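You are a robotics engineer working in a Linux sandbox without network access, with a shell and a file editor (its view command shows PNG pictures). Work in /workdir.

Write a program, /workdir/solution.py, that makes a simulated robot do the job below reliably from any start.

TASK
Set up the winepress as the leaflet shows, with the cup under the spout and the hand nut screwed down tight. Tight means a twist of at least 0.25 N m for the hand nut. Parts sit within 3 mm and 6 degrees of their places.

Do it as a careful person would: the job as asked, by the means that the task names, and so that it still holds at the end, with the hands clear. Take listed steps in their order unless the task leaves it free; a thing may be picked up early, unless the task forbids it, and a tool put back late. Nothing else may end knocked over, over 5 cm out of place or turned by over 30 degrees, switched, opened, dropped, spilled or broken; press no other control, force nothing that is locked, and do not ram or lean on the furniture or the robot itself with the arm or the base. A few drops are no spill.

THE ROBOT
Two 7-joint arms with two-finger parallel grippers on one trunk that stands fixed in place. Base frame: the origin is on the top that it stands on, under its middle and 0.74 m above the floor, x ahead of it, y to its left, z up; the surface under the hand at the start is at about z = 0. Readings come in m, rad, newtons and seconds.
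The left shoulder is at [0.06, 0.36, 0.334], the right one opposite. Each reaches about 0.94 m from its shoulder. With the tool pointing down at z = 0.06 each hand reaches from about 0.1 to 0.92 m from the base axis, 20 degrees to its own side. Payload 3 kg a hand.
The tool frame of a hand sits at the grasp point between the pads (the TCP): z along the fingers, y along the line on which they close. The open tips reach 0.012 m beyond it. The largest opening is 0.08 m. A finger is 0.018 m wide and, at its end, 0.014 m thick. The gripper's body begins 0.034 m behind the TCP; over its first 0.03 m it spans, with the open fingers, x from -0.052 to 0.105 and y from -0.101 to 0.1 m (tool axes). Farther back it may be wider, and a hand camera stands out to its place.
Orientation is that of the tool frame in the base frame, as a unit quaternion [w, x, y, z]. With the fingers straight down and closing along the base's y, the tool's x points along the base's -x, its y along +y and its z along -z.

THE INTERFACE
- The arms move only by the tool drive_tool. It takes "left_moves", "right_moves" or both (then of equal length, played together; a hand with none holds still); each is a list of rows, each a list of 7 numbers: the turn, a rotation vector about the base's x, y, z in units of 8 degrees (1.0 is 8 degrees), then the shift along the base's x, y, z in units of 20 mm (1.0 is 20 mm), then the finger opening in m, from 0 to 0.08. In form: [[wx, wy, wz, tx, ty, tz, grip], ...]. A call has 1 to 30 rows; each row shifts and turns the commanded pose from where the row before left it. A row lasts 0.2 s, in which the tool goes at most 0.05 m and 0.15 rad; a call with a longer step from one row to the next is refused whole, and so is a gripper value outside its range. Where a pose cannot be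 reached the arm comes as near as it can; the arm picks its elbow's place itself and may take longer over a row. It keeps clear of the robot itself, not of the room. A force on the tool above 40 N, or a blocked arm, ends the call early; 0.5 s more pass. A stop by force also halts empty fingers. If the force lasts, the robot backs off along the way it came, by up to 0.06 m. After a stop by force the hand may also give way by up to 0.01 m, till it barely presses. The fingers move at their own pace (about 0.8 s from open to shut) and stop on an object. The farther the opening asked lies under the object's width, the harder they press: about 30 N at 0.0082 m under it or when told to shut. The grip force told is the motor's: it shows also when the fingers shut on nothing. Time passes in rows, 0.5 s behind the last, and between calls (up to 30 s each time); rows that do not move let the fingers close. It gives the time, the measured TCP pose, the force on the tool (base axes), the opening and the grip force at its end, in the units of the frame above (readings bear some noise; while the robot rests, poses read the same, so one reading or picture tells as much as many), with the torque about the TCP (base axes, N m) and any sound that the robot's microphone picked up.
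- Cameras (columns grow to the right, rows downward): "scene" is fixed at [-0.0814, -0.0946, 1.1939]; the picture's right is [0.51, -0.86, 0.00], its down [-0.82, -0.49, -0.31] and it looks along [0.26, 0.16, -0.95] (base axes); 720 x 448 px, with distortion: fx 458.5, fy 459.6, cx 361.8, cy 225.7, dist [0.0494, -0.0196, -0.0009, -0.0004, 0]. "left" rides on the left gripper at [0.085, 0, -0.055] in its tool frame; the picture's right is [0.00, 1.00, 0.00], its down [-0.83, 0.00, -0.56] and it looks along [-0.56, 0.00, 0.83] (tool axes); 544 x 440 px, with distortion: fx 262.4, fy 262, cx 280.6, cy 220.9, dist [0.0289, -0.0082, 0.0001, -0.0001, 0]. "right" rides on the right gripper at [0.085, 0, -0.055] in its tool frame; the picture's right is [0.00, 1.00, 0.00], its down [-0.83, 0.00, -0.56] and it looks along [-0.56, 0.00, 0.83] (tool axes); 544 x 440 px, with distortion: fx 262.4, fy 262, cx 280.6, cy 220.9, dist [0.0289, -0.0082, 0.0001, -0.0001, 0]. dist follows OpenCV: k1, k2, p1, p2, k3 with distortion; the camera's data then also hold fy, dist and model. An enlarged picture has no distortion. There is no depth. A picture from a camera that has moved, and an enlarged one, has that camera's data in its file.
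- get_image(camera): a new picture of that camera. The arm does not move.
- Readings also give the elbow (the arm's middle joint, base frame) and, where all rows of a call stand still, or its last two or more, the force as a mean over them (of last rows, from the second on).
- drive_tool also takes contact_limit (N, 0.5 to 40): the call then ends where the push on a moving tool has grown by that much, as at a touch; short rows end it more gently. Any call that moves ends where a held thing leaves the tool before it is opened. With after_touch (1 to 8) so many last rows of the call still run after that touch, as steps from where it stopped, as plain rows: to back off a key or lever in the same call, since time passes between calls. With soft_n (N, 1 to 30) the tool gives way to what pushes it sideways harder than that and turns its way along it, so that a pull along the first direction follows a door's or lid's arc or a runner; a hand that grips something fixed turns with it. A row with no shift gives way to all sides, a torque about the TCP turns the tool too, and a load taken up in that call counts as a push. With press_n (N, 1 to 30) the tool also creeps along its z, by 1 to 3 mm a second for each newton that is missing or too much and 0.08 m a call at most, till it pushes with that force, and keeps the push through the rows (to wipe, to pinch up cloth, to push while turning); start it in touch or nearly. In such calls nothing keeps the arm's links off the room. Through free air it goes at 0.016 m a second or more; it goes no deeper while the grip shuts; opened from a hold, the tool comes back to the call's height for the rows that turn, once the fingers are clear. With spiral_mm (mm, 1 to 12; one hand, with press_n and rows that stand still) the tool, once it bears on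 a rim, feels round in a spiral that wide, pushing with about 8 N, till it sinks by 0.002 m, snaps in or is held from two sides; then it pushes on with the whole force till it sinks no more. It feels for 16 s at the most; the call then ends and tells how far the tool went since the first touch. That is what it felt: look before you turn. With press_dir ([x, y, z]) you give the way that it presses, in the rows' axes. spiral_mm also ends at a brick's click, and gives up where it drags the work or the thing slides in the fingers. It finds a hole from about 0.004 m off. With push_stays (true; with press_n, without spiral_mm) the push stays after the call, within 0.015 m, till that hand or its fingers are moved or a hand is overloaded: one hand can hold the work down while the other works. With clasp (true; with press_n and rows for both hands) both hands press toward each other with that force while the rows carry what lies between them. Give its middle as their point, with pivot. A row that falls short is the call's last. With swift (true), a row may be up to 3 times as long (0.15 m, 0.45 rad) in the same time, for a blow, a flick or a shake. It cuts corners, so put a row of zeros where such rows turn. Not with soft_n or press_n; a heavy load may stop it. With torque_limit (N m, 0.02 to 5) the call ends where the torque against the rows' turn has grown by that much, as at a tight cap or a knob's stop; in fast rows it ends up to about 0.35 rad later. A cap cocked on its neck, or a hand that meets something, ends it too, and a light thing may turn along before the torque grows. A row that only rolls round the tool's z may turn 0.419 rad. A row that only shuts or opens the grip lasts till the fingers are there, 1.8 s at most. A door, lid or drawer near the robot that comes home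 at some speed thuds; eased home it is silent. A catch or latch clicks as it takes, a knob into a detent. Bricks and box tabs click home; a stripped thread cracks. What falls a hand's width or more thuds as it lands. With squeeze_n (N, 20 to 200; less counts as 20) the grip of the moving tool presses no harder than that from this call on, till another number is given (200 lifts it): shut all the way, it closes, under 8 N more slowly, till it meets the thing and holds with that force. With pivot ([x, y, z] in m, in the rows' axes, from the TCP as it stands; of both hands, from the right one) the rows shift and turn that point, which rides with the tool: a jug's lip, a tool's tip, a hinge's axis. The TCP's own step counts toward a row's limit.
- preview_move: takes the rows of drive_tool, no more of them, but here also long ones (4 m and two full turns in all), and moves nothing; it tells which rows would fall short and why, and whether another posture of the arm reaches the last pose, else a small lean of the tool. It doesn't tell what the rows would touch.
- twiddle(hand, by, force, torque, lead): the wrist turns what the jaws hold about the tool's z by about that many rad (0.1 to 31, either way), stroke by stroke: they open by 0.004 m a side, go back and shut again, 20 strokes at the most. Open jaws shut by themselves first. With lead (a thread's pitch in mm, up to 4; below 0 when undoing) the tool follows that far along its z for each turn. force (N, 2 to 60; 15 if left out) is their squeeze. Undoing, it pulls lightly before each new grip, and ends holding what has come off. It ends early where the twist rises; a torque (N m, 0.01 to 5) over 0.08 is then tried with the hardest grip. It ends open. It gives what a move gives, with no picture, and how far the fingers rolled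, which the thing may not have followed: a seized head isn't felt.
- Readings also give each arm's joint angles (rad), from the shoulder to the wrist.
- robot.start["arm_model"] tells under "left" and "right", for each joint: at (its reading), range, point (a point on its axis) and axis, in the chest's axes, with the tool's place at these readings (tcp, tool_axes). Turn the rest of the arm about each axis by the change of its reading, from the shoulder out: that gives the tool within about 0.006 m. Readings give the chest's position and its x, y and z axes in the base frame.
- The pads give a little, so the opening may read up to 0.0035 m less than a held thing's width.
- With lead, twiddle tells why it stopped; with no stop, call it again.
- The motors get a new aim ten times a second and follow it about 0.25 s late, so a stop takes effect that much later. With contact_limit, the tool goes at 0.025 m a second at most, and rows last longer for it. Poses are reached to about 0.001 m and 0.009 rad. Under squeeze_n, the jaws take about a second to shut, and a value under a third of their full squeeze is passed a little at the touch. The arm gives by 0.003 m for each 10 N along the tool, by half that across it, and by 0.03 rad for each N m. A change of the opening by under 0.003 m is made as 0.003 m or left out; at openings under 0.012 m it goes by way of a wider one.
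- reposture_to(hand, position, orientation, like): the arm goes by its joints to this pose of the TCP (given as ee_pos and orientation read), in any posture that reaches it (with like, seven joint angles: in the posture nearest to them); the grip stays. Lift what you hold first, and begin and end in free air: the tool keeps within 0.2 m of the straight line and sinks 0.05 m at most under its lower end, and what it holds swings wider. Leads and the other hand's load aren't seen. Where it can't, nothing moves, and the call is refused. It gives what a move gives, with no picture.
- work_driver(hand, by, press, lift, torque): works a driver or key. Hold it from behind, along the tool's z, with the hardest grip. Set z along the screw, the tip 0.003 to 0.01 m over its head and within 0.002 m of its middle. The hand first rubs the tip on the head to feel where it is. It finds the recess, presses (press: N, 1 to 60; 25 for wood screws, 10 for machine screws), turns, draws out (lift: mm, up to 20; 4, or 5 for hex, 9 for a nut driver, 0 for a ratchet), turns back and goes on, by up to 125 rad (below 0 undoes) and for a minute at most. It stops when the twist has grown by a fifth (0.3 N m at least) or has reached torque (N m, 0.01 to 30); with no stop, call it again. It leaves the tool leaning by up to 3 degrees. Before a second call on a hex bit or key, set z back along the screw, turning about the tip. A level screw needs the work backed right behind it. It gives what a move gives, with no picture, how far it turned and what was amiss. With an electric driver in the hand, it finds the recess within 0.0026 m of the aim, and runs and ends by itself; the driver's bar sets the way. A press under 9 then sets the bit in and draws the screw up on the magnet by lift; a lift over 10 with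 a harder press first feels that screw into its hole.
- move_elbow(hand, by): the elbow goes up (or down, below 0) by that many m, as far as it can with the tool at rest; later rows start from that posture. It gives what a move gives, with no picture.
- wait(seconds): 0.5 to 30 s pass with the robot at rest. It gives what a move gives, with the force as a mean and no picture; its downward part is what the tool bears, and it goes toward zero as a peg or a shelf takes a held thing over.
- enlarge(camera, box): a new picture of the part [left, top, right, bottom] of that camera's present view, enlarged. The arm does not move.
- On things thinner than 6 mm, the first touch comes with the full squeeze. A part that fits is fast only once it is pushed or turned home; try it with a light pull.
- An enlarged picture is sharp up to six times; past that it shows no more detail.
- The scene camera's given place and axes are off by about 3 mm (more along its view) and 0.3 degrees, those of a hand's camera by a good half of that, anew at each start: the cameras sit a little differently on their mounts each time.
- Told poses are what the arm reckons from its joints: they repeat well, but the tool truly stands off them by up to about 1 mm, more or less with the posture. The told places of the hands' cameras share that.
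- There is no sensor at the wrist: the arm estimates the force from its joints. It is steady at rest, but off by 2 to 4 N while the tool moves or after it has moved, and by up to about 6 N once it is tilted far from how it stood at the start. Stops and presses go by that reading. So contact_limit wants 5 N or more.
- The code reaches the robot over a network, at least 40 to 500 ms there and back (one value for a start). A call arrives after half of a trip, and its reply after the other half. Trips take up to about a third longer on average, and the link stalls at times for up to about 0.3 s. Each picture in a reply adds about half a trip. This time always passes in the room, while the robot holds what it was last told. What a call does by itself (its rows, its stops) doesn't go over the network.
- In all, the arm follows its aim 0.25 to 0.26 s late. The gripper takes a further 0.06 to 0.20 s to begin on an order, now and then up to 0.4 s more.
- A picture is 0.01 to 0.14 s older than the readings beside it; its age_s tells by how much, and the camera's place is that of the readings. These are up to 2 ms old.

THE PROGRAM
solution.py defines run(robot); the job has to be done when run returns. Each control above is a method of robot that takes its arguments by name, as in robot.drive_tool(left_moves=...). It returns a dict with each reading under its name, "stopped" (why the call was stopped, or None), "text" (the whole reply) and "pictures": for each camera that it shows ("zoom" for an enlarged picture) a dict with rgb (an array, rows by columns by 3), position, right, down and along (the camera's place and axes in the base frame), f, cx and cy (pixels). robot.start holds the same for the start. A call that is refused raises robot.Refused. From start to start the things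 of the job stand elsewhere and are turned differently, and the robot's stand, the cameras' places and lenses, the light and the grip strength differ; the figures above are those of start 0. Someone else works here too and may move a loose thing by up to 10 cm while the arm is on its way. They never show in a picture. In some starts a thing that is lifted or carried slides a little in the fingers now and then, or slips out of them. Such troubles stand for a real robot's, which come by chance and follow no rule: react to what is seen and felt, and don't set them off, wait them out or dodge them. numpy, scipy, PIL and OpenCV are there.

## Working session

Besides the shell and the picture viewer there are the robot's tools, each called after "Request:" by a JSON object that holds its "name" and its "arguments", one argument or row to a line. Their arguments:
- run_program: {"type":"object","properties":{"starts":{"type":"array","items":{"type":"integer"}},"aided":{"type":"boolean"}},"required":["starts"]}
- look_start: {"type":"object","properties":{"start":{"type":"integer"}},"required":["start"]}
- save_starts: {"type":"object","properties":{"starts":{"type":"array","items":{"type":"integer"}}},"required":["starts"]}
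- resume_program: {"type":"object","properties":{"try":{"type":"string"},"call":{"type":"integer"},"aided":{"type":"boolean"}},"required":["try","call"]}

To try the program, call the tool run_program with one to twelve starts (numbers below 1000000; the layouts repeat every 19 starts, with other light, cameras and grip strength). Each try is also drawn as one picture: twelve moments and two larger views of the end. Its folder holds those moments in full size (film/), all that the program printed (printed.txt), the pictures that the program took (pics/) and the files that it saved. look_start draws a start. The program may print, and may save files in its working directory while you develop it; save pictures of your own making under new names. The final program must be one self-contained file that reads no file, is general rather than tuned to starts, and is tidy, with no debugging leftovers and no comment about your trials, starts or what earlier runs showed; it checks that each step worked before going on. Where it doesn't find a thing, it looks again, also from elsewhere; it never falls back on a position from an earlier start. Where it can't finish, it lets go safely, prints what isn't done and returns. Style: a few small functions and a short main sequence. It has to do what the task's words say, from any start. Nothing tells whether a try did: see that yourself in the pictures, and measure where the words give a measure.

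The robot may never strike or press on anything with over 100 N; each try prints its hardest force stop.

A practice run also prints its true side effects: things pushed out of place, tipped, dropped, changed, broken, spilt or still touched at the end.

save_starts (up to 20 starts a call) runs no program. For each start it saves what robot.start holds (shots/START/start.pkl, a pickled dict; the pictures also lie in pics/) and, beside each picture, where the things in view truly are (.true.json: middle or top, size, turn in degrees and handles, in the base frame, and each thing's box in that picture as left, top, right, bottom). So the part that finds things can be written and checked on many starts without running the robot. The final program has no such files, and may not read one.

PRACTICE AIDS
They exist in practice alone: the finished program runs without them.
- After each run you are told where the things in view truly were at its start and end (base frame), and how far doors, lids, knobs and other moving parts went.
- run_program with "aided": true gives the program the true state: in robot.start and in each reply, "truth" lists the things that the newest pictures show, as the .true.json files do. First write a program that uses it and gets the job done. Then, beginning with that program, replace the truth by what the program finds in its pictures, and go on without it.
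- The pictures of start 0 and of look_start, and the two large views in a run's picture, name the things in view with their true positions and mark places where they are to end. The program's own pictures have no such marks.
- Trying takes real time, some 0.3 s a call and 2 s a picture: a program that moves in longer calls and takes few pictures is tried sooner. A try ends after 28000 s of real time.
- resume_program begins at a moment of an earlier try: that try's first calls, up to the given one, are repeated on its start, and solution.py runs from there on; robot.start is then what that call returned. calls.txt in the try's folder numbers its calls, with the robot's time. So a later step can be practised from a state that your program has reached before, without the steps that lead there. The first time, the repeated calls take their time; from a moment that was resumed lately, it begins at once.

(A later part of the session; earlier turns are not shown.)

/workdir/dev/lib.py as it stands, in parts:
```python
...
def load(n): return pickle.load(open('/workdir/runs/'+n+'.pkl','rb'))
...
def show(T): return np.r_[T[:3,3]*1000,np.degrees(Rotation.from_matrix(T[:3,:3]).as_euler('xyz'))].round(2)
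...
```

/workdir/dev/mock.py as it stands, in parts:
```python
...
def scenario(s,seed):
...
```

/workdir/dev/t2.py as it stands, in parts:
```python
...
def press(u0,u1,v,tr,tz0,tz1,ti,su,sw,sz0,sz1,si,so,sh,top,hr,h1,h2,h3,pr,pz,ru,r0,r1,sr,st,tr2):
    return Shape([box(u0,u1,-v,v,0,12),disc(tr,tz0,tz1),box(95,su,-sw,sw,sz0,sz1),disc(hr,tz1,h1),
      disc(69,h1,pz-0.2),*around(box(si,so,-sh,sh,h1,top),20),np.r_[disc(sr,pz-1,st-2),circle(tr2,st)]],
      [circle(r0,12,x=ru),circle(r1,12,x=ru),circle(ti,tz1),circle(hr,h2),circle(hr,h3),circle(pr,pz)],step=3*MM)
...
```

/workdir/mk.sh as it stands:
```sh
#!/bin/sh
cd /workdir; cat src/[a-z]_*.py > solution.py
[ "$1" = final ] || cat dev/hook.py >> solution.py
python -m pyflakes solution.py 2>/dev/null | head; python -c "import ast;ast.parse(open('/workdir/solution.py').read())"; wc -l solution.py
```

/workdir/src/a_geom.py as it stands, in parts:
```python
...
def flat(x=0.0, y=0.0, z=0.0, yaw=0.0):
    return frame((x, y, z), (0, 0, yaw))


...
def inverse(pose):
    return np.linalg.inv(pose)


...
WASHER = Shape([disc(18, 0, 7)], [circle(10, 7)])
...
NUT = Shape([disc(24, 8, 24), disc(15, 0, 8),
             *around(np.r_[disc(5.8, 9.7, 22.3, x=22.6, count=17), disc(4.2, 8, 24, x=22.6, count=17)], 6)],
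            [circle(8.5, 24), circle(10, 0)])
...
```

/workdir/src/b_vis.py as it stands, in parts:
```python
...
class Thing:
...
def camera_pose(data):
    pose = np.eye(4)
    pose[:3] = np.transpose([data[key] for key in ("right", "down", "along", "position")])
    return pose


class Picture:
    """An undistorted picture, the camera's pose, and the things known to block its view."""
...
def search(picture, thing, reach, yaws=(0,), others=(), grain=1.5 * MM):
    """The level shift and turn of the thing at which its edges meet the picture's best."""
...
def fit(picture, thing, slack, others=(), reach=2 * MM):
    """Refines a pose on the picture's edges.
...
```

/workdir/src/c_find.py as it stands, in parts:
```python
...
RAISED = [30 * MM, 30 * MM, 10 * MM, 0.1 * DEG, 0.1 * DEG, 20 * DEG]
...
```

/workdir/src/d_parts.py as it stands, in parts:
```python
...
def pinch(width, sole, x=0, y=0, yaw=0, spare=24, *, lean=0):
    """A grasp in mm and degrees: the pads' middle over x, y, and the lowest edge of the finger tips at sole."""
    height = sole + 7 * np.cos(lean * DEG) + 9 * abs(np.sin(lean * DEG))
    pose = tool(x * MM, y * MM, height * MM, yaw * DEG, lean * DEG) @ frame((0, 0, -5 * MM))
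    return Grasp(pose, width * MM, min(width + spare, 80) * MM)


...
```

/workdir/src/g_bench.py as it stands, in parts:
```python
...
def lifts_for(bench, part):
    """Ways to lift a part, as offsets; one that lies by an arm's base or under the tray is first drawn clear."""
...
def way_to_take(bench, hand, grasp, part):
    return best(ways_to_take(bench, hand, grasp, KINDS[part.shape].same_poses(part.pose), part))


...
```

Request:
{"name": "run_program", "arguments": {
  "starts": [124,125,126,127,128,129,130,131,132,133,134,135]
}}

```text
start 124: the program ran to its end; ended at 1095 s after 444 calls; force stops 0; side effects: none; picture: runs/031_start124/film.png
truly, at the start (base frame, m): half board middle [0.226, 0.026, 0.015], turned -87.0 degrees; notched block middle [0.252, -0.11, 0.013], turned -107.0 degrees; notched block middle [0.238, -0.289, 0.013], turned -91.0 degrees; half board middle [0.325, 0.297, 0.015], turned -59.0 degrees; notched block middle [0.542, -0.229, 0.013], turned 44.0 degrees; notched block middle [0.419, -0.344, 0.013], turned -3.0 degrees; pressure plate middle [0.334, 0.451, 0.011], turned -145.0 degrees; thick washer middle [0.436, 0.295, 0.012], turned -98.0 degrees; enamel cup middle [0.381, -0.257, 0.02], turned 104.0 degrees; hand nut middle [0.139, 0.139, 0.012], turned -73.0 degrees
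truly, at the end (base frame, m): half board middle [0.43, 0.05, 0.155], turned -90.0 degrees; notched block middle [0.366, 0.05, 0.185], turned -90.0 degrees; notched block middle [0.395, 0.08, 0.167], turned 0.0 degrees; half board middle [0.36, 0.05, 0.155], turned 90.0 degrees; notched block middle [0.395, 0.021, 0.167], turned 0.0 degrees; notched block middle [0.425, 0.05, 0.185], turned -90.0 degrees; pressure plate middle [0.396, 0.051, 0.208], turned 7.0 degrees; thick washer middle [0.395, 0.051, 0.222], turned 64.0 degrees; enamel cup middle [0.395, -0.097, 0.032], turned 11.0 degrees; hand nut middle [0.395, 0.05, 0.238], turned 53.0 degrees
lower blocks: the block slipped in the right hand and fell

start 125: the program ran to its end; ended at 670 s after 340 calls; force stops 0; side effects: none; picture: runs/031_start125/film.png
truly, at the start (base frame, m): half board middle [0.111, 0.201, 0.015], turned 86.0 degrees; notched block middle [0.244, -0.047, 0.013], turned 48.0 degrees; notched block middle [0.28, -0.476, 0.013], turned 58.0 degrees; half board middle [0.283, 0.192, 0.015], turned -111.0 degrees; notched block middle [0.335, -0.394, 0.013], turned -3.0 degrees; pressure plate middle [0.52, 0.166, 0.011], turned -81.0 degrees; thick washer middle [0.407, 0.263, 0.012], turned -94.0 degrees; enamel cup middle [0.374, -0.304, 0.02], turned 61.0 degrees; hand nut middle [0.41, 0.449, 0.012], turned 68.0 degrees
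truly, at the end (base frame, m): half board middle [0.359, -0.05, 0.155], turned 89.0 degrees; notched block middle [0.425, -0.05, 0.185], turned 90.0 degrees; notched block middle [0.365, -0.05, 0.185], turned -90.0 degrees; half board middle [0.431, -0.051, 0.155], turned -90.0 degrees; notched block middle [0.396, -0.08, 0.167], turned 0.0 degrees; notched block middle [0.395, -0.02, 0.167], turned -1.0 degrees; pressure plate middle [0.395, -0.05, 0.208], turned -72.0 degrees; thick washer middle [0.395, -0.05, 0.222], turned -5.0 degrees; enamel cup middle [0.395, -0.196, 0.032], turned 37.0 degrees; hand nut middle [0.395, -0.05, 0.238], turned -8.0 degrees
pressure plate: the pressure plate is no longer where it was

start 126: the program ran to its end; ended at 923 s after 454 calls; force stops 0; side effects: none; picture: runs/031_start126/film.png
truly, at the start (base frame, m): half board middle [0.181, 0.273, 0.015], turned 173.0 degrees; notched block middle [0.182, 0.097, 0.013], turned 92.0 degrees; notched block middle [0.239, -0.013, 0.013], turned -106.0 degrees; half board middle [0.359, 0.455, 0.015], turned -84.0 degrees; notched block middle [0.42, -0.269, 0.013], turned 91.0 degrees; notched block middle [0.403, -0.122, 0.013], turned -131.0 degrees; pressure plate middle [0.486, 0.583, 0.011], turned 136.0 degrees; thick washer middle [0.457, 0.395, 0.012], turned -102.0 degrees; enamel cup middle [0.186, -0.142, 0.02], turned 0.0 degrees; hand nut middle [0.139, 0.498, 0.012], turned 68.0 degrees; leaflet middle [0.673, 0.406, 0.133], turned -94.0 degrees; peg rest middle [0.457, 0.395, 0.007], turned -102.0 degrees
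truly, at the end (base frame, m): half board middle [0.43, 0.149, 0.155], turned -90.0 degrees; notched block middle [0.425, 0.149, 0.185], turned 90.0 degrees; notched block middle [0.395, 0.18, 0.167], turned -1.0 degrees; half board middle [0.36, 0.15, 0.155], turned 90.0 degrees; notched block middle [0.396, 0.119, 0.167], turned 180.0 degrees; notched block middle [0.365, 0.15, 0.185], turned -90.0 degrees; pressure plate middle [0.395, 0.15, 0.208], turned -35.0 degrees; thick washer middle [0.395, 0.15, 0.222], turned 93.0 degrees; enamel cup middle [0.395, 0.004, 0.032], turned -61.0 degrees; hand nut middle [0.395, 0.15, 0.238], turned -57.0 degrees
half boards: the right hand stopped 45 mm short
half boards: no free route for the right arm
half boards: the right hand stopped 37 mm short
half boards: reposture_to was refused: it found no way there; nothing moved
half boards: the half board is no longer where it was
lower blocks: the block slipped in the left hand and fell
pressure plate: the pressure plate slipped in the left hand and fell
hand nut: reposture_to was refused: it found no way there; nothing moved
hand nut: reposture_to was refused: it found no way there; nothing moved
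hand nut: reposture_to was refused: it found no way there; nothing moved
hand nut: reposture_to was refused: it found no way there; nothing moved

start 127: the program ran to its end; ended at 947 s after 416 calls; force stops 1, the hardest at 40 N; side effects: none; picture: runs/031_start127/film.png
truly, at the start (base frame, m): half board middle [0.153, 0.138, 0.015], turned -76.0 degrees; notched block middle [0.603, -0.274, 0.013], turned -17.0 degrees; notched block middle [0.398, -0.419, 0.013], turned 16.0 degrees; half board middle [0.34, 0.289, 0.015], turned -114.0 degrees; notched block middle [0.12, -0.023, 0.013], turned -154.0 degrees; notched block middle [0.271, -0.234, 0.013], turned 106.0 degrees; pressure plate middle [0.568, 0.054, 0.011], turned -94.0 degrees; thick washer middle [0.449, 0.389, 0.012], turned -93.0 degrees; enamel cup middle [0.525, -0.069, 0.02], turned -172.0 degrees; hand nut middle [0.235, 0.316, 0.012], turned 10.0 degrees; leaflet middle [0.625, 0.412, 0.133], turned -96.0 degrees
truly, at the end (base frame, m): half board middle [0.38, 0.05, 0.155], turned -90.0 degrees; notched block middle [0.345, 0.08, 0.167], turned 179.0 degrees; notched block middle [0.315, 0.051, 0.185], turned 90.0 degrees; half board middle [0.309, 0.052, 0.155], turned 88.0 degrees; notched block middle [0.375, 0.049, 0.185], turned -90.0 degrees; notched block middle [0.345, 0.021, 0.167], turned -2.0 degrees; pressure plate middle [0.345, 0.05, 0.208], turned -111.0 degrees; thick washer middle [0.345, 0.05, 0.222], turned -155.0 degrees; enamel cup middle [0.345, -0.097, 0.032], turned -137.0 degrees; hand nut middle [0.345, 0.05, 0.238], turned 2.0 degrees
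lower blocks: the block slipped in the right hand and fell
upper blocks: the block slipped in the right hand and fell

start 128: the program ran to its end; ended at 770 s after 460 calls; force stops 0; side effects: none; picture: runs/031_start128/film.png
truly, at the start (base frame, m): half board middle [0.358, 0.483, 0.015], turned 42.0 degrees; notched block middle [0.592, -0.313, 0.013], turned 133.0 degrees; notched block middle [0.367, -0.331, 0.013], turned -68.0 degrees; half board middle [0.324, 0.294, 0.015], turned 84.0 degrees; notched block middle [0.284, -0.306, 0.013], turned -98.0 degrees; notched block middle [0.192, -0.068, 0.013], turned 60.0 degrees; pressure plate middle [0.545, 0.006, 0.011], turned -18.0 degrees; thick washer middle [0.422, 0.231, 0.012], turned -107.0 degrees; enamel cup middle [0.475, -0.257, 0.02], turned -162.0 degrees; hand nut middle [0.167, 0.161, 0.012], turned -71.0 degrees; leaflet middle [0.681, 0.346, 0.133], turned -91.0 degrees; peg rest middle [0.422, 0.231, 0.007], turned -107.0 degrees
truly, at the end (base frame, m): 
cup under the spout: the cup is no longer where it was
cup under the spout: the cup slipped in the right hand and fell
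half boards: the half board slipped in the left hand and fell
washer: the washer slipped in the left hand and fell
washer: out of reach
washer: out of reach
washer: out of reach
washer: out of reach
washer: out of reach
washer: out of reach
washer: out of reach
washer: out of reach
washer: out of reach
washer: out of reach
washer: out of reach
washer: out of reach
washer: out of reach
washer: out of reach
Not done: washer, hand nut, cup still under the spout, tightening (washer: too many tries)

start 129: the program ran to its end; ended at 644 s after 343 calls; force stops 0; side effects: none; picture: runs/031_start129/film.png
truly, at the start (base frame, m): half board middle [0.141, 0.043, 0.015], turned 21.0 degrees; notched block middle [0.307, -0.422, 0.013], turned -53.0 degrees; notched block middle [0.44, -0.495, 0.013], turned -165.0 degrees; half board middle [0.354, 0.061, 0.015], turned 149.0 degrees; notched block middle [0.202, -0.197, 0.013], turned -149.0 degrees; pressure plate middle [0.525, 0.04, 0.011], turned -90.0 degrees; thick washer middle [0.53, 0.131, 0.012], turned -91.0 degrees; enamel cup middle [0.626, -0.32, 0.02], turned 2.0 degrees; hand nut middle [0.384, 0.183, 0.012], turned -84.0 degrees; leaflet middle [0.695, 0.122, 0.133], turned -94.0 degrees; peg rest middle [0.53, 0.131, 0.007], turned -91.0 degrees
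truly, at the end (base frame, m): half board middle [0.361, -0.15, 0.155], turned 90.0 degrees; notched block middle [0.395, -0.18, 0.167], turned 0.0 degrees; notched block middle [0.396, -0.12, 0.167], turned -180.0 degrees; half board middle [0.43, -0.149, 0.155], turned -90.0 degrees; notched block middle [0.366, -0.15, 0.185], turned 90.0 degrees; notched block middle [0.426, -0.149, 0.185], turned 90.0 degrees; pressure plate middle [0.396, -0.15, 0.208], turned -155.0 degrees; thick washer middle [0.396, -0.15, 0.222], turned 5.0 degrees; enamel cup middle [0.396, -0.296, 0.032], turned -1.0 degrees; hand nut middle [0.395, -0.15, 0.238], turned 67.0 degrees
upper blocks: reposture_to was refused: it found no way there; nothing moved

start 130: the program ran to its end; ended at 811 s after 395 calls; force stops 0; side effects: none; picture: runs/031_start130/film.png
truly, at the start (base frame, m): half board middle [0.103, 0.193, 0.015], turned -164.0 degrees; notched block middle [0.415, -0.27, 0.013], turned -143.0 degrees; notched block middle [0.4, -0.412, 0.013], turned -68.0 degrees; half board middle [0.327, 0.284, 0.015], turned -117.0 degrees; notched block middle [0.303, -0.339, 0.013], turned -93.0 degrees; notched block middle [0.58, -0.116, 0.013], turned 169.0 degrees; pressure plate middle [0.619, 0.037, 0.011], turned 83.0 degrees; thick washer middle [0.463, 0.406, 0.012], turned -66.0 degrees; enamel cup middle [0.511, -0.274, 0.02], turned 89.0 degrees; hand nut middle [0.363, 0.472, 0.012], turned 129.0 degrees
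truly, at the end (base frame, m): half board middle [0.429, 0.05, 0.155], turned -90.0 degrees; notched block middle [0.395, 0.08, 0.167], turned 0.0 degrees; notched block middle [0.365, 0.05, 0.185], turned 90.0 degrees; half board middle [0.359, 0.051, 0.155], turned 90.0 degrees; notched block middle [0.395, 0.02, 0.167], turned 179.0 degrees; notched block middle [0.425, 0.05, 0.185], turned -90.0 degrees; pressure plate middle [0.394, 0.05, 0.208], turned 55.0 degrees; thick washer middle [0.395, 0.05, 0.222], turned -27.0 degrees; enamel cup middle [0.395, -0.097, 0.032], turned 0.0 degrees; hand nut middle [0.395, 0.05, 0.238], turned 61.0 degrees
half boards: the half board slipped in the right hand and fell

start 131: the program ran to its end; ended at 781 s after 375 calls; force stops 0; side effects: none; picture: runs/031_start131/film.png
truly, at the start (base frame, m): half board middle [0.288, 0.33, 0.015], turned -125.0 degrees; notched block middle [0.58, -0.024, 0.013], turned -47.0 degrees; notched block middle [0.429, -0.246, 0.013], turned -153.0 degrees; half board middle [0.411, 0.333, 0.015], turned -83.0 degrees; notched block middle [0.261, -0.354, 0.013], turned -168.0 degrees; notched block middle [0.218, -0.145, 0.013], turned 98.0 degrees; pressure plate middle [0.514, 0.224, 0.011], turned 88.0 degrees; thick washer middle [0.515, 0.342, 0.012], turned -95.0 degrees; enamel cup middle [0.538, -0.223, 0.02], turned 71.0 degrees; hand nut middle [0.303, 0.458, 0.012], turned 130.0 degrees; peg rest middle [0.515, 0.342, 0.007], turned -95.0 degrees; leaflet middle [0.693, 0.425, 0.133], turned -86.0 degrees
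truly, at the end (base frame, m): half board middle [0.359, 0.049, 0.155], turned 92.0 degrees; notched block middle [0.365, 0.051, 0.185], turned -92.0 degrees; notched block middle [0.395, 0.08, 0.167], turned 0.0 degrees; half board middle [0.431, 0.05, 0.155], turned -90.0 degrees; notched block middle [0.393, 0.02, 0.167], turned -180.0 degrees; notched block middle [0.425, 0.05, 0.185], turned 88.0 degrees; pressure plate middle [0.395, 0.05, 0.208], turned 13.0 degrees; thick washer middle [0.395, 0.05, 0.222], turned 157.0 degrees; enamel cup middle [0.395, -0.097, 0.032], turned -2.0 degrees; hand nut middle [0.395, 0.05, 0.238], turned -117.0 degrees
cup under the spout: the cup is no longer where it was
upper blocks: the block slipped in the left hand and fell

start 132: the program ran to its end; ended at 750 s after 367 calls; force stops 0; side effects: none; picture: runs/031_start132/film.png
truly, at the start (base frame, m): half board middle [0.129, 0.126, 0.015], turned 151.0 degrees; notched block middle [0.212, -0.255, 0.013], turned -157.0 degrees; notched block middle [0.283, -0.498, 0.013], turned 98.0 degrees; half board middle [0.337, 0.208, 0.015], turned -56.0 degrees; notched block middle [0.432, -0.427, 0.013], turned -169.0 degrees; notched block middle [0.59, -0.301, 0.013], turned 30.0 degrees; pressure plate middle [0.632, -0.027, 0.011], turned 55.0 degrees; thick washer middle [0.465, 0.273, 0.012], turned -125.0 degrees; enamel cup middle [0.433, -0.339, 0.02], turned 175.0 degrees; hand nut middle [0.314, 0.346, 0.012], turned 77.0 degrees
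truly, at the end (base frame, m): half board middle [0.431, -0.051, 0.155], turned -90.0 degrees; notched block middle [0.365, -0.05, 0.185], turned 90.0 degrees; notched block middle [0.425, -0.05, 0.185], turned -90.0 degrees; half board middle [0.359, -0.049, 0.155], turned 90.0 degrees; notched block middle [0.396, -0.02, 0.167], turned -180.0 degrees; notched block middle [0.395, -0.08, 0.167], turned 0.0 degrees; pressure plate middle [0.395, -0.051, 0.208], turned 68.0 degrees; thick washer middle [0.395, -0.051, 0.222], turned 7.0 degrees; enamel cup middle [0.394, -0.197, 0.032], turned -117.0 degrees; hand nut middle [0.395, -0.05, 0.238], turned 174.0 degrees
lower blocks: the block slipped in the right hand and fell
upper blocks: the block slipped in the right hand and fell

start 133: the program ran to its end; ended at 824 s after 359 calls; force stops 0; side effects: none; picture: runs/031_start133/film.png
truly, at the start (base frame, m): half board middle [0.229, 0.327, 0.015], turned 161.0 degrees; notched block middle [0.237, -0.387, 0.013], turned 15.0 degrees; notched block middle [0.174, -0.176, 0.013], turned -133.0 degrees; half board middle [0.395, 0.409, 0.015], turned -84.0 degrees; notched block middle [0.186, -0.008, 0.013], turned -121.0 degrees; notched block middle [0.313, -0.257, 0.013], turned -47.0 degrees; pressure plate middle [0.501, 0.234, 0.011], turned -69.0 degrees; thick washer middle [0.505, 0.411, 0.012], turned -87.0 degrees; enamel cup middle [0.642, 0.068, 0.02], turned 127.0 degrees; hand nut middle [0.183, 0.176, 0.012], turned -128.0 degrees; leaflet middle [0.694, 0.404, 0.133], turned -86.0 degrees; peg rest middle [0.505, 0.411, 0.007], turned -87.0 degrees
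truly, at the end (base frame, m): half board middle [0.431, 0.05, 0.155], turned -90.0 degrees; notched block middle [0.395, 0.02, 0.167], turned -180.0 degrees; notched block middle [0.365, 0.049, 0.185], turned 90.0 degrees; half board middle [0.361, 0.05, 0.155], turned 90.0 degrees; notched block middle [0.425, 0.05, 0.185], turned -90.0 degrees; notched block middle [0.395, 0.08, 0.167], turned 0.0 degrees; pressure plate middle [0.394, 0.049, 0.208], turned 62.0 degrees; thick washer middle [0.395, 0.05, 0.222], turned 169.0 degrees; enamel cup middle [0.395, -0.097, 0.032], turned 143.0 degrees; hand nut middle [0.395, 0.05, 0.238], turned -67.0 degrees
half boards: the fingers did not close on the half board

start 134: the program ran to its end; ended at 710 s after 363 calls; force stops 0; side effects: none; picture: runs/031_start134/film.png
truly, at the start (base frame, m): half board middle [0.182, 0.037, 0.015], turned -97.0 degrees; notched block middle [0.312, -0.408, 0.013], turned -162.0 degrees; notched block middle [0.213, -0.184, 0.013], turned -61.0 degrees; half board middle [0.33, 0.336, 0.015], turned 113.0 degrees; notched block middle [0.616, -0.059, 0.013], turned 24.0 degrees; notched block middle [0.629, -0.194, 0.013], turned -62.0 degrees; pressure plate middle [0.632, 0.037, 0.011], turned 178.0 degrees; thick washer middle [0.487, 0.253, 0.012], turned -73.0 degrees; enamel cup middle [0.524, -0.304, 0.02], turned 173.0 degrees; hand nut middle [0.142, 0.181, 0.012], turned 160.0 degrees
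truly, at the end (base frame, m): half board middle [0.359, 0.05, 0.155], turned 90.0 degrees; notched block middle [0.425, 0.049, 0.185], turned -90.0 degrees; notched block middle [0.395, 0.08, 0.167], turned 0.0 degrees; half board middle [0.43, 0.05, 0.155], turned -90.0 degrees; notched block middle [0.365, 0.05, 0.185], turned -90.0 degrees; notched block middle [0.395, 0.02, 0.167], turned 0.0 degrees; pressure plate middle [0.395, 0.049, 0.208], turned -175.0 degrees; thick washer middle [0.395, 0.049, 0.222], turned 98.0 degrees; enamel cup middle [0.395, -0.097, 0.032], turned -93.0 degrees; hand nut middle [0.395, 0.05, 0.238], turned -178.0 degrees

start 135: the program ran to its end; ended at 694 s after 350 calls; force stops 0; side effects: none; picture: runs/031_start135/film.png
truly, at the start (base frame, m): half board middle [0.151, 0.161, 0.015], turned 175.0 degrees; notched block middle [0.191, -0.348, 0.013], turned 151.0 degrees; notched block middle [0.4, -0.218, 0.013], turned 44.0 degrees; half board middle [0.355, 0.531, 0.015], turned 151.0 degrees; notched block middle [0.173, -0.167, 0.013], turned 111.0 degrees; notched block middle [0.487, -0.383, 0.013], turned 59.0 degrees; pressure plate middle [0.421, 0.252, 0.011], turned -156.0 degrees; thick washer middle [0.464, 0.417, 0.012], turned -97.0 degrees; enamel cup middle [0.627, -0.038, 0.02], turned -131.0 degrees; hand nut middle [0.377, 0.406, 0.012], turned -113.0 degrees; leaflet middle [0.668, 0.317, 0.133], turned -88.0 degrees
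truly, at the end (base frame, m): half board middle [0.431, 0.05, 0.155], turned -90.0 degrees; notched block middle [0.426, 0.05, 0.185], turned -90.0 degrees; notched block middle [0.395, 0.08, 0.167], turned 0.0 degrees; half board middle [0.361, 0.051, 0.155], turned 90.0 degrees; notched block middle [0.395, 0.02, 0.167], turned 180.0 degrees; notched block middle [0.366, 0.05, 0.185], turned 90.0 degrees; pressure plate middle [0.395, 0.05, 0.208], turned 135.0 degrees; thick washer middle [0.395, 0.05, 0.222], turned -13.0 degrees; enamel cup middle [0.395, -0.097, 0.032], turned -86.0 degrees; hand nut middle [0.395, 0.05, 0.238], turned 168.0 degrees
```

View /workdir/runs/031_start128/film.png

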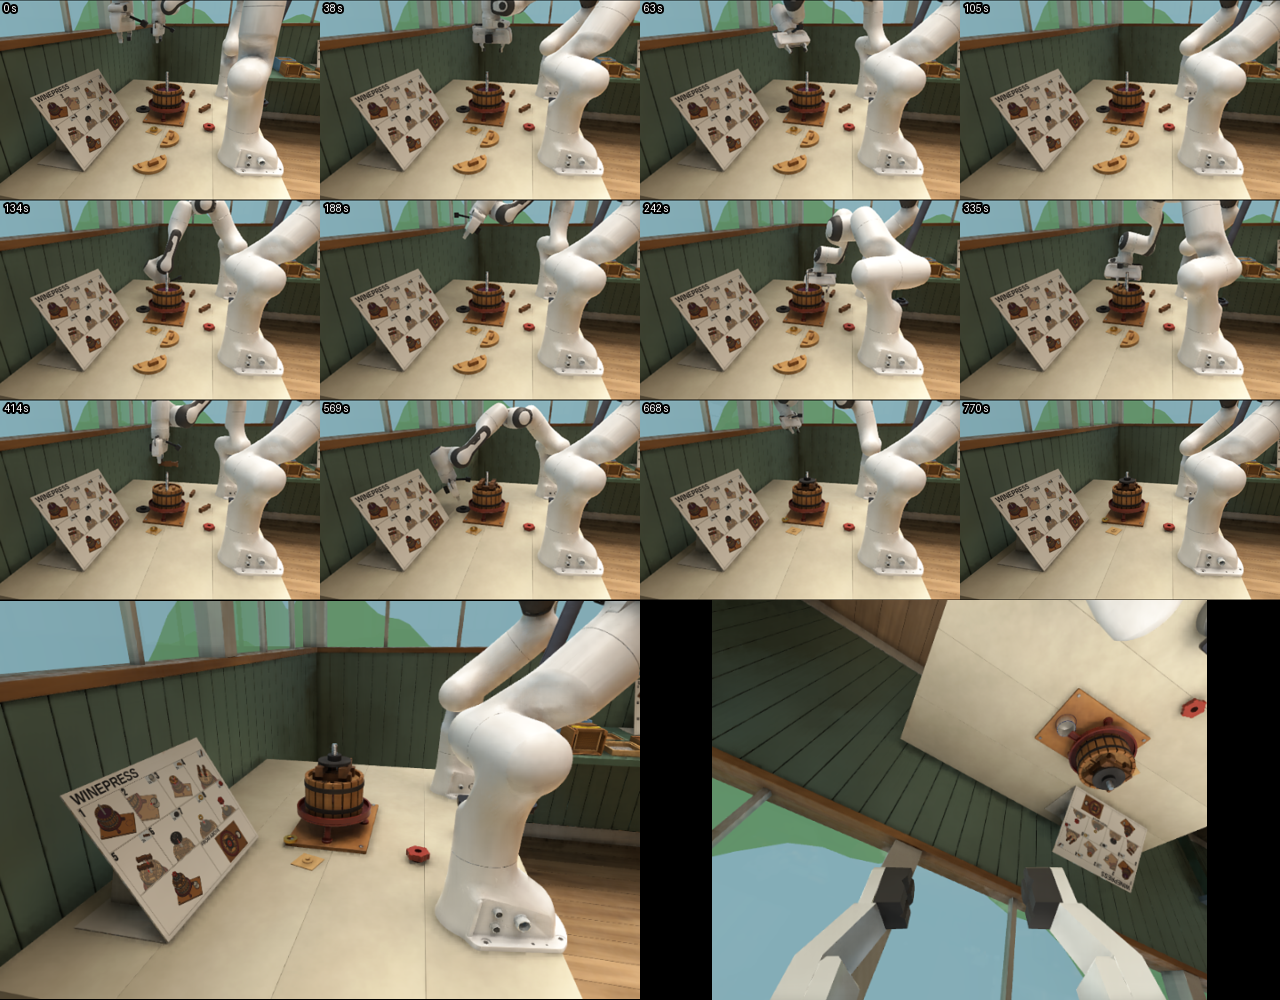

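```bash
cd /workdir; cp solution.py my/final_031.py; cp -r src src_031; ls runs/031_start128; ls runs/031_start128/pics | tail -12; tail -62 runs/031_start128/calls.txt | cut -c1-150
```

```text
calls.txt
film
film.png
pics
printed.txt
solution.py
492_zoom.json
492_zoom.png
497_zoom.json
497_zoom.png
500_zoom.json
500_zoom.png
503_zoom.json
503_zoom.png
509_zoom.json
509_zoom.png
510_zoom.json
510_zoom.png
399 647.8 s reposture_to
400 650.0 s reposture_to
401 651.2 s wait
402 651.3 s enlarge
403 654.4 s reposture_to
404 656.7 s reposture_to
405 658.9 s reposture_to
406 661.0 s reposture_to
407 662.2 s wait
408 662.4 s enlarge
409 665.4 s reposture_to
410 668.2 s reposture_to
411 669.3 s wait
412 669.5 s enlarge
413 673.0 s reposture_to
414 674.1 s wait
415 674.3 s enlarge
416 676.9 s reposture_to
417 679.5 s reposture_to
418 682.1 s reposture_to
419 683.3 s wait
420 683.4 s enlarge
421 686.3 s reposture_to
422 687.4 s wait
423 687.6 s enlarge
424 690.6 s reposture_to
425 693.5 s reposture_to
426 694.9 s wait
427 695.0 s enlarge
428 697.0 s reposture_to
429 698.1 s wait
430 698.3 s enlarge
431 700.9 s reposture_to
432 703.4 s reposture_to
433 706.0 s reposture_to
434 708.5 s reposture_to
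435 709.6 s wait
436 709.8 s enlarge
437 712.4 s reposture_to
438 714.9 s reposture_to
439 717.5 s reposture_to
440 720.0 s reposture_to
441 721.1 s wait
442 721.3 s enlarge
443 723.9 s reposture_to
444 726.4 s reposture_to
445 728.5 s reposture_to
446 729.7 s wait
447 729.9 s enlarge
448 731.8 s reposture_to
449 733.0 s wait
450 733.1 s enlarge
451 738.8 s reposture_to
452 739.9 s wait
453 740.1 s enlarge
454 742.8 s reposture_to
455 745.2 s reposture_to
456 747.7 s reposture_to
457 748.9 s wait
458 749.0 s enlarge
459 749.4 s enlarge
460 769.4 s reposture_to
```

```bash
cd /workdir && python - <<'EOF'
import cv2,numpy as np
ims=[cv2.imread(f'runs/031_start128/pics/{n}_zoom.png') for n in (509,510)]
cv2.imwrite('my/m.png',np.hstack(ims))
EOF
cat runs/031_start128/pics/510_zoom.json; echo; sed -n 350,392p runs/031_start128/calls.txt | cut -c1-170 | tr '\n' '|'
```

```text
{"position": [0.3366, 0.2983, 0.4368], "right": [0.0003, 1.0, 0.0012], "down": [0.8724, -0.0008, 0.4889], "along": [0.4889, 0.0009, -0.8724], "f": 1319.9, "cx": 707.0, "cy": 441.1, "age_s": 0.092}
350 569.1 s wait|351 569.3 s enlarge|352 571.5 s drive_tool|353 574.2 s drive_tool|354 576.0 s drive_tool|355 579.5 s drive_tool|356 579.6 s enlarge|357 582.1 s reposture_to|358 583.5 s reposture_to|359 584.7 s wait|360 584.8 s enlarge|361 587.2 s drive_tool|362 587.4 s enlarge|363 587.7 s enlarge|364 589.1 s drive_tool|365 589.3 s enlarge|366 589.6 s enlarge|367 593.1 s drive_tool|368 594.3 s drive_tool|369 595.8 s drive_tool|370 599.6 s drive_tool|371 599.8 s enlarge|372 600.2 s enlarge|373 603.2 s reposture_to|374 605.1 s reposture_to|375 608.0 s reposture_to|376 610.2 s reposture_to|377 611.5 s drive_tool|378 612.6 s wait|379 612.8 s enlarge|380 614.6 s drive_tool|381 617.4 s drive_tool|382 619.2 s drive_tool|383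 622.5 s drive_tool|384 622.7 s enlarge|385 625.2 s reposture_to|386 627.9 s wait|387 629.5 s reposture_to|388 631.1 s reposture_to|389 632.3 s wait|390 632.4 s enlarge|391 634.4 s reposture_to|392 635.5 s wait|
```

View /workdir/my/m.png

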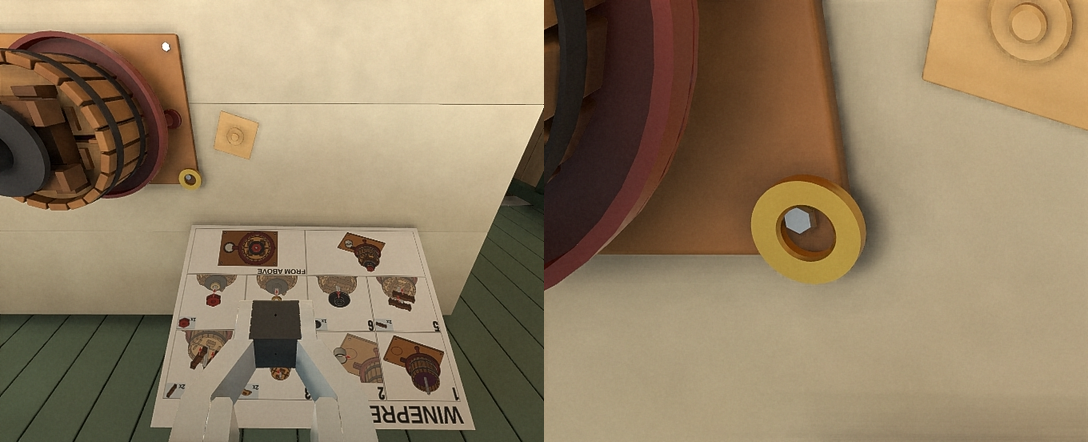

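```bash
cd /workdir && export OMP_NUM_THREADS=1 OPENBLAS_NUM_THREADS=1; cat > dev/t52.py <<'EOF'
import sys; A=sys.argv[1:]; sys.argv=sys.argv[:1]
exec(open('/workdir/dev/mock.py').read())
b=scenario(128%19,0); print(show(b.press.pose),show(b.leaflet.pose))
d=json.load(open('/workdir/runs/031_start128/pics/510_zoom.json')); d['rgb']=np.array(Image.open('/workdir/runs/031_start128/pics/510_zoom.png').convert('RGB'))
p=Picture(d,camera_pose(d)); w=fit(p,search(p,Thing(WASHER,flat(0.49,0.155,0.012)),0.02),RAISED); print(show(w.pose),w.score,show(inverse(b.press.pose)@w.pose))
b.loose=[q for q in b.loose if q.shape is NUT]+[w]
for lean in (0,10,22,33,45,60,-12,-18,-25,-33):
    g=pinch(36,1,lean=lean); print(lean,[round(way_to_take(b,h,g,w).comfort,2) for h in b.hands])
print(lifts_for(b,w))
EOF
python dev/t52.py; grep -n "WASHER, 0" src_015/*.py src_019/*.py | cut -c1-200
```

```text
[395.43  42.55   0.02  -0.     0.   -90.18] [681. 346.   0.   0.   0. -91.]
[490.85 150.54  12.71  -0.    -0.     0.44] 0.99 [-108.29   95.09   12.7    -0.     -0.01   90.62]
0 [np.float64(-inf), np.float64(-inf)]
10 [np.float64(-inf), np.float64(-inf)]
22 [np.float64(-inf), np.float64(-inf)]
33 [np.float64(1.19), np.float64(1.18)]
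45 [np.float64(1.08), np.float64(-inf)]
60 [np.float64(0.97), np.float64(-inf)]
-12 [np.float64(-inf), np.float64(-inf)]
-18 [np.float64(1.21), np.float64(1.26)]
-25 [np.float64(1.12), np.float64(1.18)]
-33 [np.float64(1.12), np.float64(-inf)]
[[array([0.  , 0.  , 0.06])]]
src_019/d_parts.py:73:               [Stance(WASHER, 0, [(36, 1)], (0, 22, 10, 33, 45))])
```

```bash
cd /workdir && cat runs/031_start126/printed.txt; awk '$1>=75 && $1<=175' runs/031_start126/calls.txt | cut -c1-200 | grep -v -e "enlarge$" -e "wait$" | tr '\n' '|'; echo; grep -v -e "enlarge$" -e "wait$" -e "reposture_to$" -e "drive_tool$" runs/031_start127/calls.txt | head
```

```text
half boards: the right hand stopped 45 mm short
half boards: no free route for the right arm
half boards: the right hand stopped 37 mm short
half boards: reposture_to was refused: it found no way there; nothing moved
half boards: the half board is no longer where it was
lower blocks: the block slipped in the left hand and fell
pressure plate: the pressure plate slipped in the left hand and fell
hand nut: reposture_to was refused: it found no way there; nothing moved
hand nut: reposture_to was refused: it found no way there; nothing moved
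hand nut: reposture_to was refused: it found no way there; nothing moved
hand nut: reposture_to was refused: it found no way there; nothing moved
77 120.2 s drive_tool|78 122.1 s reposture_to|79 124.0 s reposture_to|80 126.0 s reposture_to|83 129.7 s drive_tool|84 132.5 s drive_tool|85 133.7 s drive_tool|86 137.1 s drive_tool|88 140.5 s reposture_to|89 142.3 s reposture_to|92 148.6 s drive_tool|94 150.7 s drive_tool|97 152.7 s drive_tool|100 155.8 s drive_tool|101 157.1 s drive_tool|102 158.9 s drive_tool|103 162.8 s drive_tool|106 169.9 s reposture_to|107 171.7 s drive_tool|108 174.4 s reposture_to|109 176.8 s reposture_to|110 177.9 s reposture_to|113 181.6 s drive_tool|114 182.5 s drive_tool|115 184.0 s drive_tool|116 186.1 s drive_tool|117 187.4 s reposture_to|118 190.6 s reposture_to|119 193.1 s reposture_to|120 196.5 s reposture_to|124 205.8 s reposture_to|125 211.6 s reposture_to|126 214.3 s reposture_to|127 215.8 s reposture_to|130 219.5 s drive_tool|131 222.2 s drive_tool|132 223.6 s drive_tool|133 225.3 s drive_tool|134 226.5 s drive_tool|135 227.7 s drive_tool|136 228.9 s drive_tool|137 230.2 s drive_tool|138 231.3 s drive_tool|139 232.6 s drive_tool|140 233.9 s drive_tool|142 237.8 s reposture_to|144 242.7 s reposture_to|145 244.7 s reposture_to|148 248.9 s drive_tool|149 250.8 s drive_tool|150 252.3 s drive_tool|151 256.1 s drive_tool|152 260.6 s reposture_to|153 263.5 s reposture_to|154 266.1 s reposture_to|155 267.2 s drive_tool|158 271.9 s reposture_to|159 274.6 s reposture_to|160 277.4 s reposture_to|164 283.2 s reposture_to|165 284.3 s drive_tool|168 288.0 s drive_tool|169 290.8 s drive_tool|170 292.1 s drive_tool|171 295.4 s drive_tool|173 299.0 s reposture_to|174 301.0 s reposture_to|
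409 830.7 s twiddle
410 899.4 s twiddle
411 936.9 s twiddle
```

```bash
cd /workdir && ./mk.sh
```

```text
1679 solution.py
```

Request:
{"name": "run_program", "arguments": {
  "starts": [126,127,128]
}}

```text
start 126: the program ran to its end; ended at 890 s after 441 calls; force stops 0; side effects: none; picture: runs/032_start126/film.png
truly, at the start (base frame, m): half board middle [0.181, 0.273, 0.015], turned 173.0 degrees; notched block middle [0.182, 0.097, 0.013], turned 92.0 degrees; notched block middle [0.239, -0.013, 0.013], turned -106.0 degrees; half board middle [0.359, 0.455, 0.015], turned -84.0 degrees; notched block middle [0.42, -0.269, 0.013], turned 91.0 degrees; notched block middle [0.403, -0.122, 0.013], turned -131.0 degrees; pressure plate middle [0.486, 0.583, 0.011], turned 136.0 degrees; thick washer middle [0.457, 0.395, 0.012], turned -102.0 degrees; enamel cup middle [0.186, -0.142, 0.02], turned 0.0 degrees; hand nut middle [0.139, 0.498, 0.012], turned 68.0 degrees; leaflet middle [0.673, 0.406, 0.133], turned -94.0 degrees; peg rest middle [0.457, 0.395, 0.007], turned -102.0 degrees
truly, at the end (base frame, m): half board middle [0.43, 0.149, 0.155], turned -90.0 degrees; notched block middle [0.425, 0.149, 0.185], turned 90.0 degrees; notched block middle [0.395, 0.12, 0.167], turned -1.0 degrees; half board middle [0.359, 0.151, 0.155], turned 90.0 degrees; notched block middle [0.394, 0.18, 0.167], turned 180.0 degrees; notched block middle [0.365, 0.15, 0.185], turned -90.0 degrees; pressure plate middle [0.395, 0.149, 0.208], turned -29.0 degrees; thick washer middle [0.396, 0.149, 0.222], turned -39.0 degrees; enamel cup middle [0.396, 0.004, 0.032], turned -67.0 degrees; hand nut middle [0.395, 0.15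, 0.238], turned -120.0 degrees
half boards: no free route for the right arm
half boards: the right hand stopped 45 mm short
half boards: the right hand stopped 39 mm short
lower blocks: the block slipped in the left hand and fell
hand nut: reposture_to was refused: it found no way there; nothing moved
hand nut: reposture_to was refused: it found no way there; nothing moved
hand nut: reposture_to was refused: it found no way there; nothing moved
hand nut: reposture_to was refused: it found no way there; nothing moved
hand nut: the hand nut slipped in the left hand and fell

start 127: the program ran to its end; ended at 855 s after 391 calls; force stops 0; side effects: none; picture: runs/032_start127/film.png
truly, at the start (base frame, m): half board middle [0.153, 0.138, 0.015], turned -76.0 degrees; notched block middle [0.603, -0.274, 0.013], turned -17.0 degrees; notched block middle [0.398, -0.419, 0.013], turned 16.0 degrees; half board middle [0.34, 0.289, 0.015], turned -114.0 degrees; notched block middle [0.12, -0.023, 0.013], turned -154.0 degrees; notched block middle [0.271, -0.234, 0.013], turned 106.0 degrees; pressure plate middle [0.568, 0.054, 0.011], turned -94.0 degrees; thick washer middle [0.449, 0.389, 0.012], turned -93.0 degrees; enamel cup middle [0.525, -0.069, 0.02], turned -172.0 degrees; hand nut middle [0.235, 0.316, 0.012], turned 10.0 degrees; leaflet middle [0.625, 0.412, 0.133], turned -96.0 degrees
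truly, at the end (base frame, m): half board middle [0.38, 0.05, 0.155], turned -90.0 degrees; notched block middle [0.345, 0.08, 0.167], turned 0.0 degrees; notched block middle [0.315, 0.05, 0.185], turned 90.0 degrees; half board middle [0.31, 0.05, 0.155], turned 90.0 degrees; notched block middle [0.375, 0.05, 0.185], turned -90.0 degrees; notched block middle [0.346, 0.019, 0.167], turned 180.0 degrees; pressure plate middle [0.345, 0.05, 0.208], turned -114.0 degrees; thick washer middle [0.346, 0.05, 0.222], turned -57.0 degrees; enamel cup middle [0.345, -0.097, 0.032], turned -137.0 degrees; hand nut middle [0.345, 0.05, 0.238], turned -9.0 degrees

start 128: the program ran to its end; ended at 706 s after 435 calls; force stops 0; side effects: none; picture: runs/032_start128/film.png
truly, at the start (base frame, m): half board middle [0.358, 0.483, 0.015], turned 42.0 degrees; notched block middle [0.592, -0.313, 0.013], turned 133.0 degrees; notched block middle [0.367, -0.331, 0.013], turned -68.0 degrees; half board middle [0.324, 0.294, 0.015], turned 84.0 degrees; notched block middle [0.284, -0.306, 0.013], turned -98.0 degrees; notched block middle [0.192, -0.068, 0.013], turned 60.0 degrees; pressure plate middle [0.545, 0.006, 0.011], turned -18.0 degrees; thick washer middle [0.422, 0.231, 0.012], turned -107.0 degrees; enamel cup middle [0.475, -0.257, 0.02], turned -162.0 degrees; hand nut middle [0.167, 0.161, 0.012], turned -71.0 degrees; leaflet middle [0.681, 0.346, 0.133], turned -91.0 degrees; peg rest middle [0.422, 0.231, 0.007], turned -107.0 degrees
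truly, at the end (base frame, m): half board middle [0.43, 0.05, 0.155], turned -90.0 degrees; notched block middle [0.391, 0.079, 0.167], turned -177.0 degrees; notched block middle [0.424, 0.05, 0.185], turned 95.0 degrees; half board middle [0.359, 0.048, 0.155], turned 92.0 degrees; notched block middle [0.236, 0.196, 0.01], turned -114.0 degrees; notched block middle [0.396, 0.019, 0.167], turned 3.0 degrees; pressure plate middle [0.289, 0.248, 0.023], turned 45.0 degrees; thick washer middle [0.42, 0.228, 0.012], turned -105.0 degrees; enamel cup middle [0.395, -0.097, 0.032], turned -79.0 degrees; hand nut middle [0.166, 0.161, 0.012], turned -69.0 degrees
half boards: the half board slipped in the left hand and fell
pressure plate: the pressure plate slipped in the right hand and fell
pressure plate: no free route for the right arm
pressure plate: no free route for the right arm
pressure plate: no free route for the right arm
pressure plate: no free route for the right arm
pressure plate: the pressure plate is 0.2 mm and 7 degrees off its seat
pressure plate: the pressure plate is 0.4 mm and 7 degrees off its seat
pressure plate: the pressure plate is 0.6 mm and 9 degrees off its seat
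pressure plate: the pressure plate is 0.5 mm and 7 degrees off its seat
pressure plate: the pressure plate is 0.9 mm and 14 degrees off its seat
Not done: pressure plate, washer, hand nut, cup still under the spout, tightening (pressure plate: too many tries)
```

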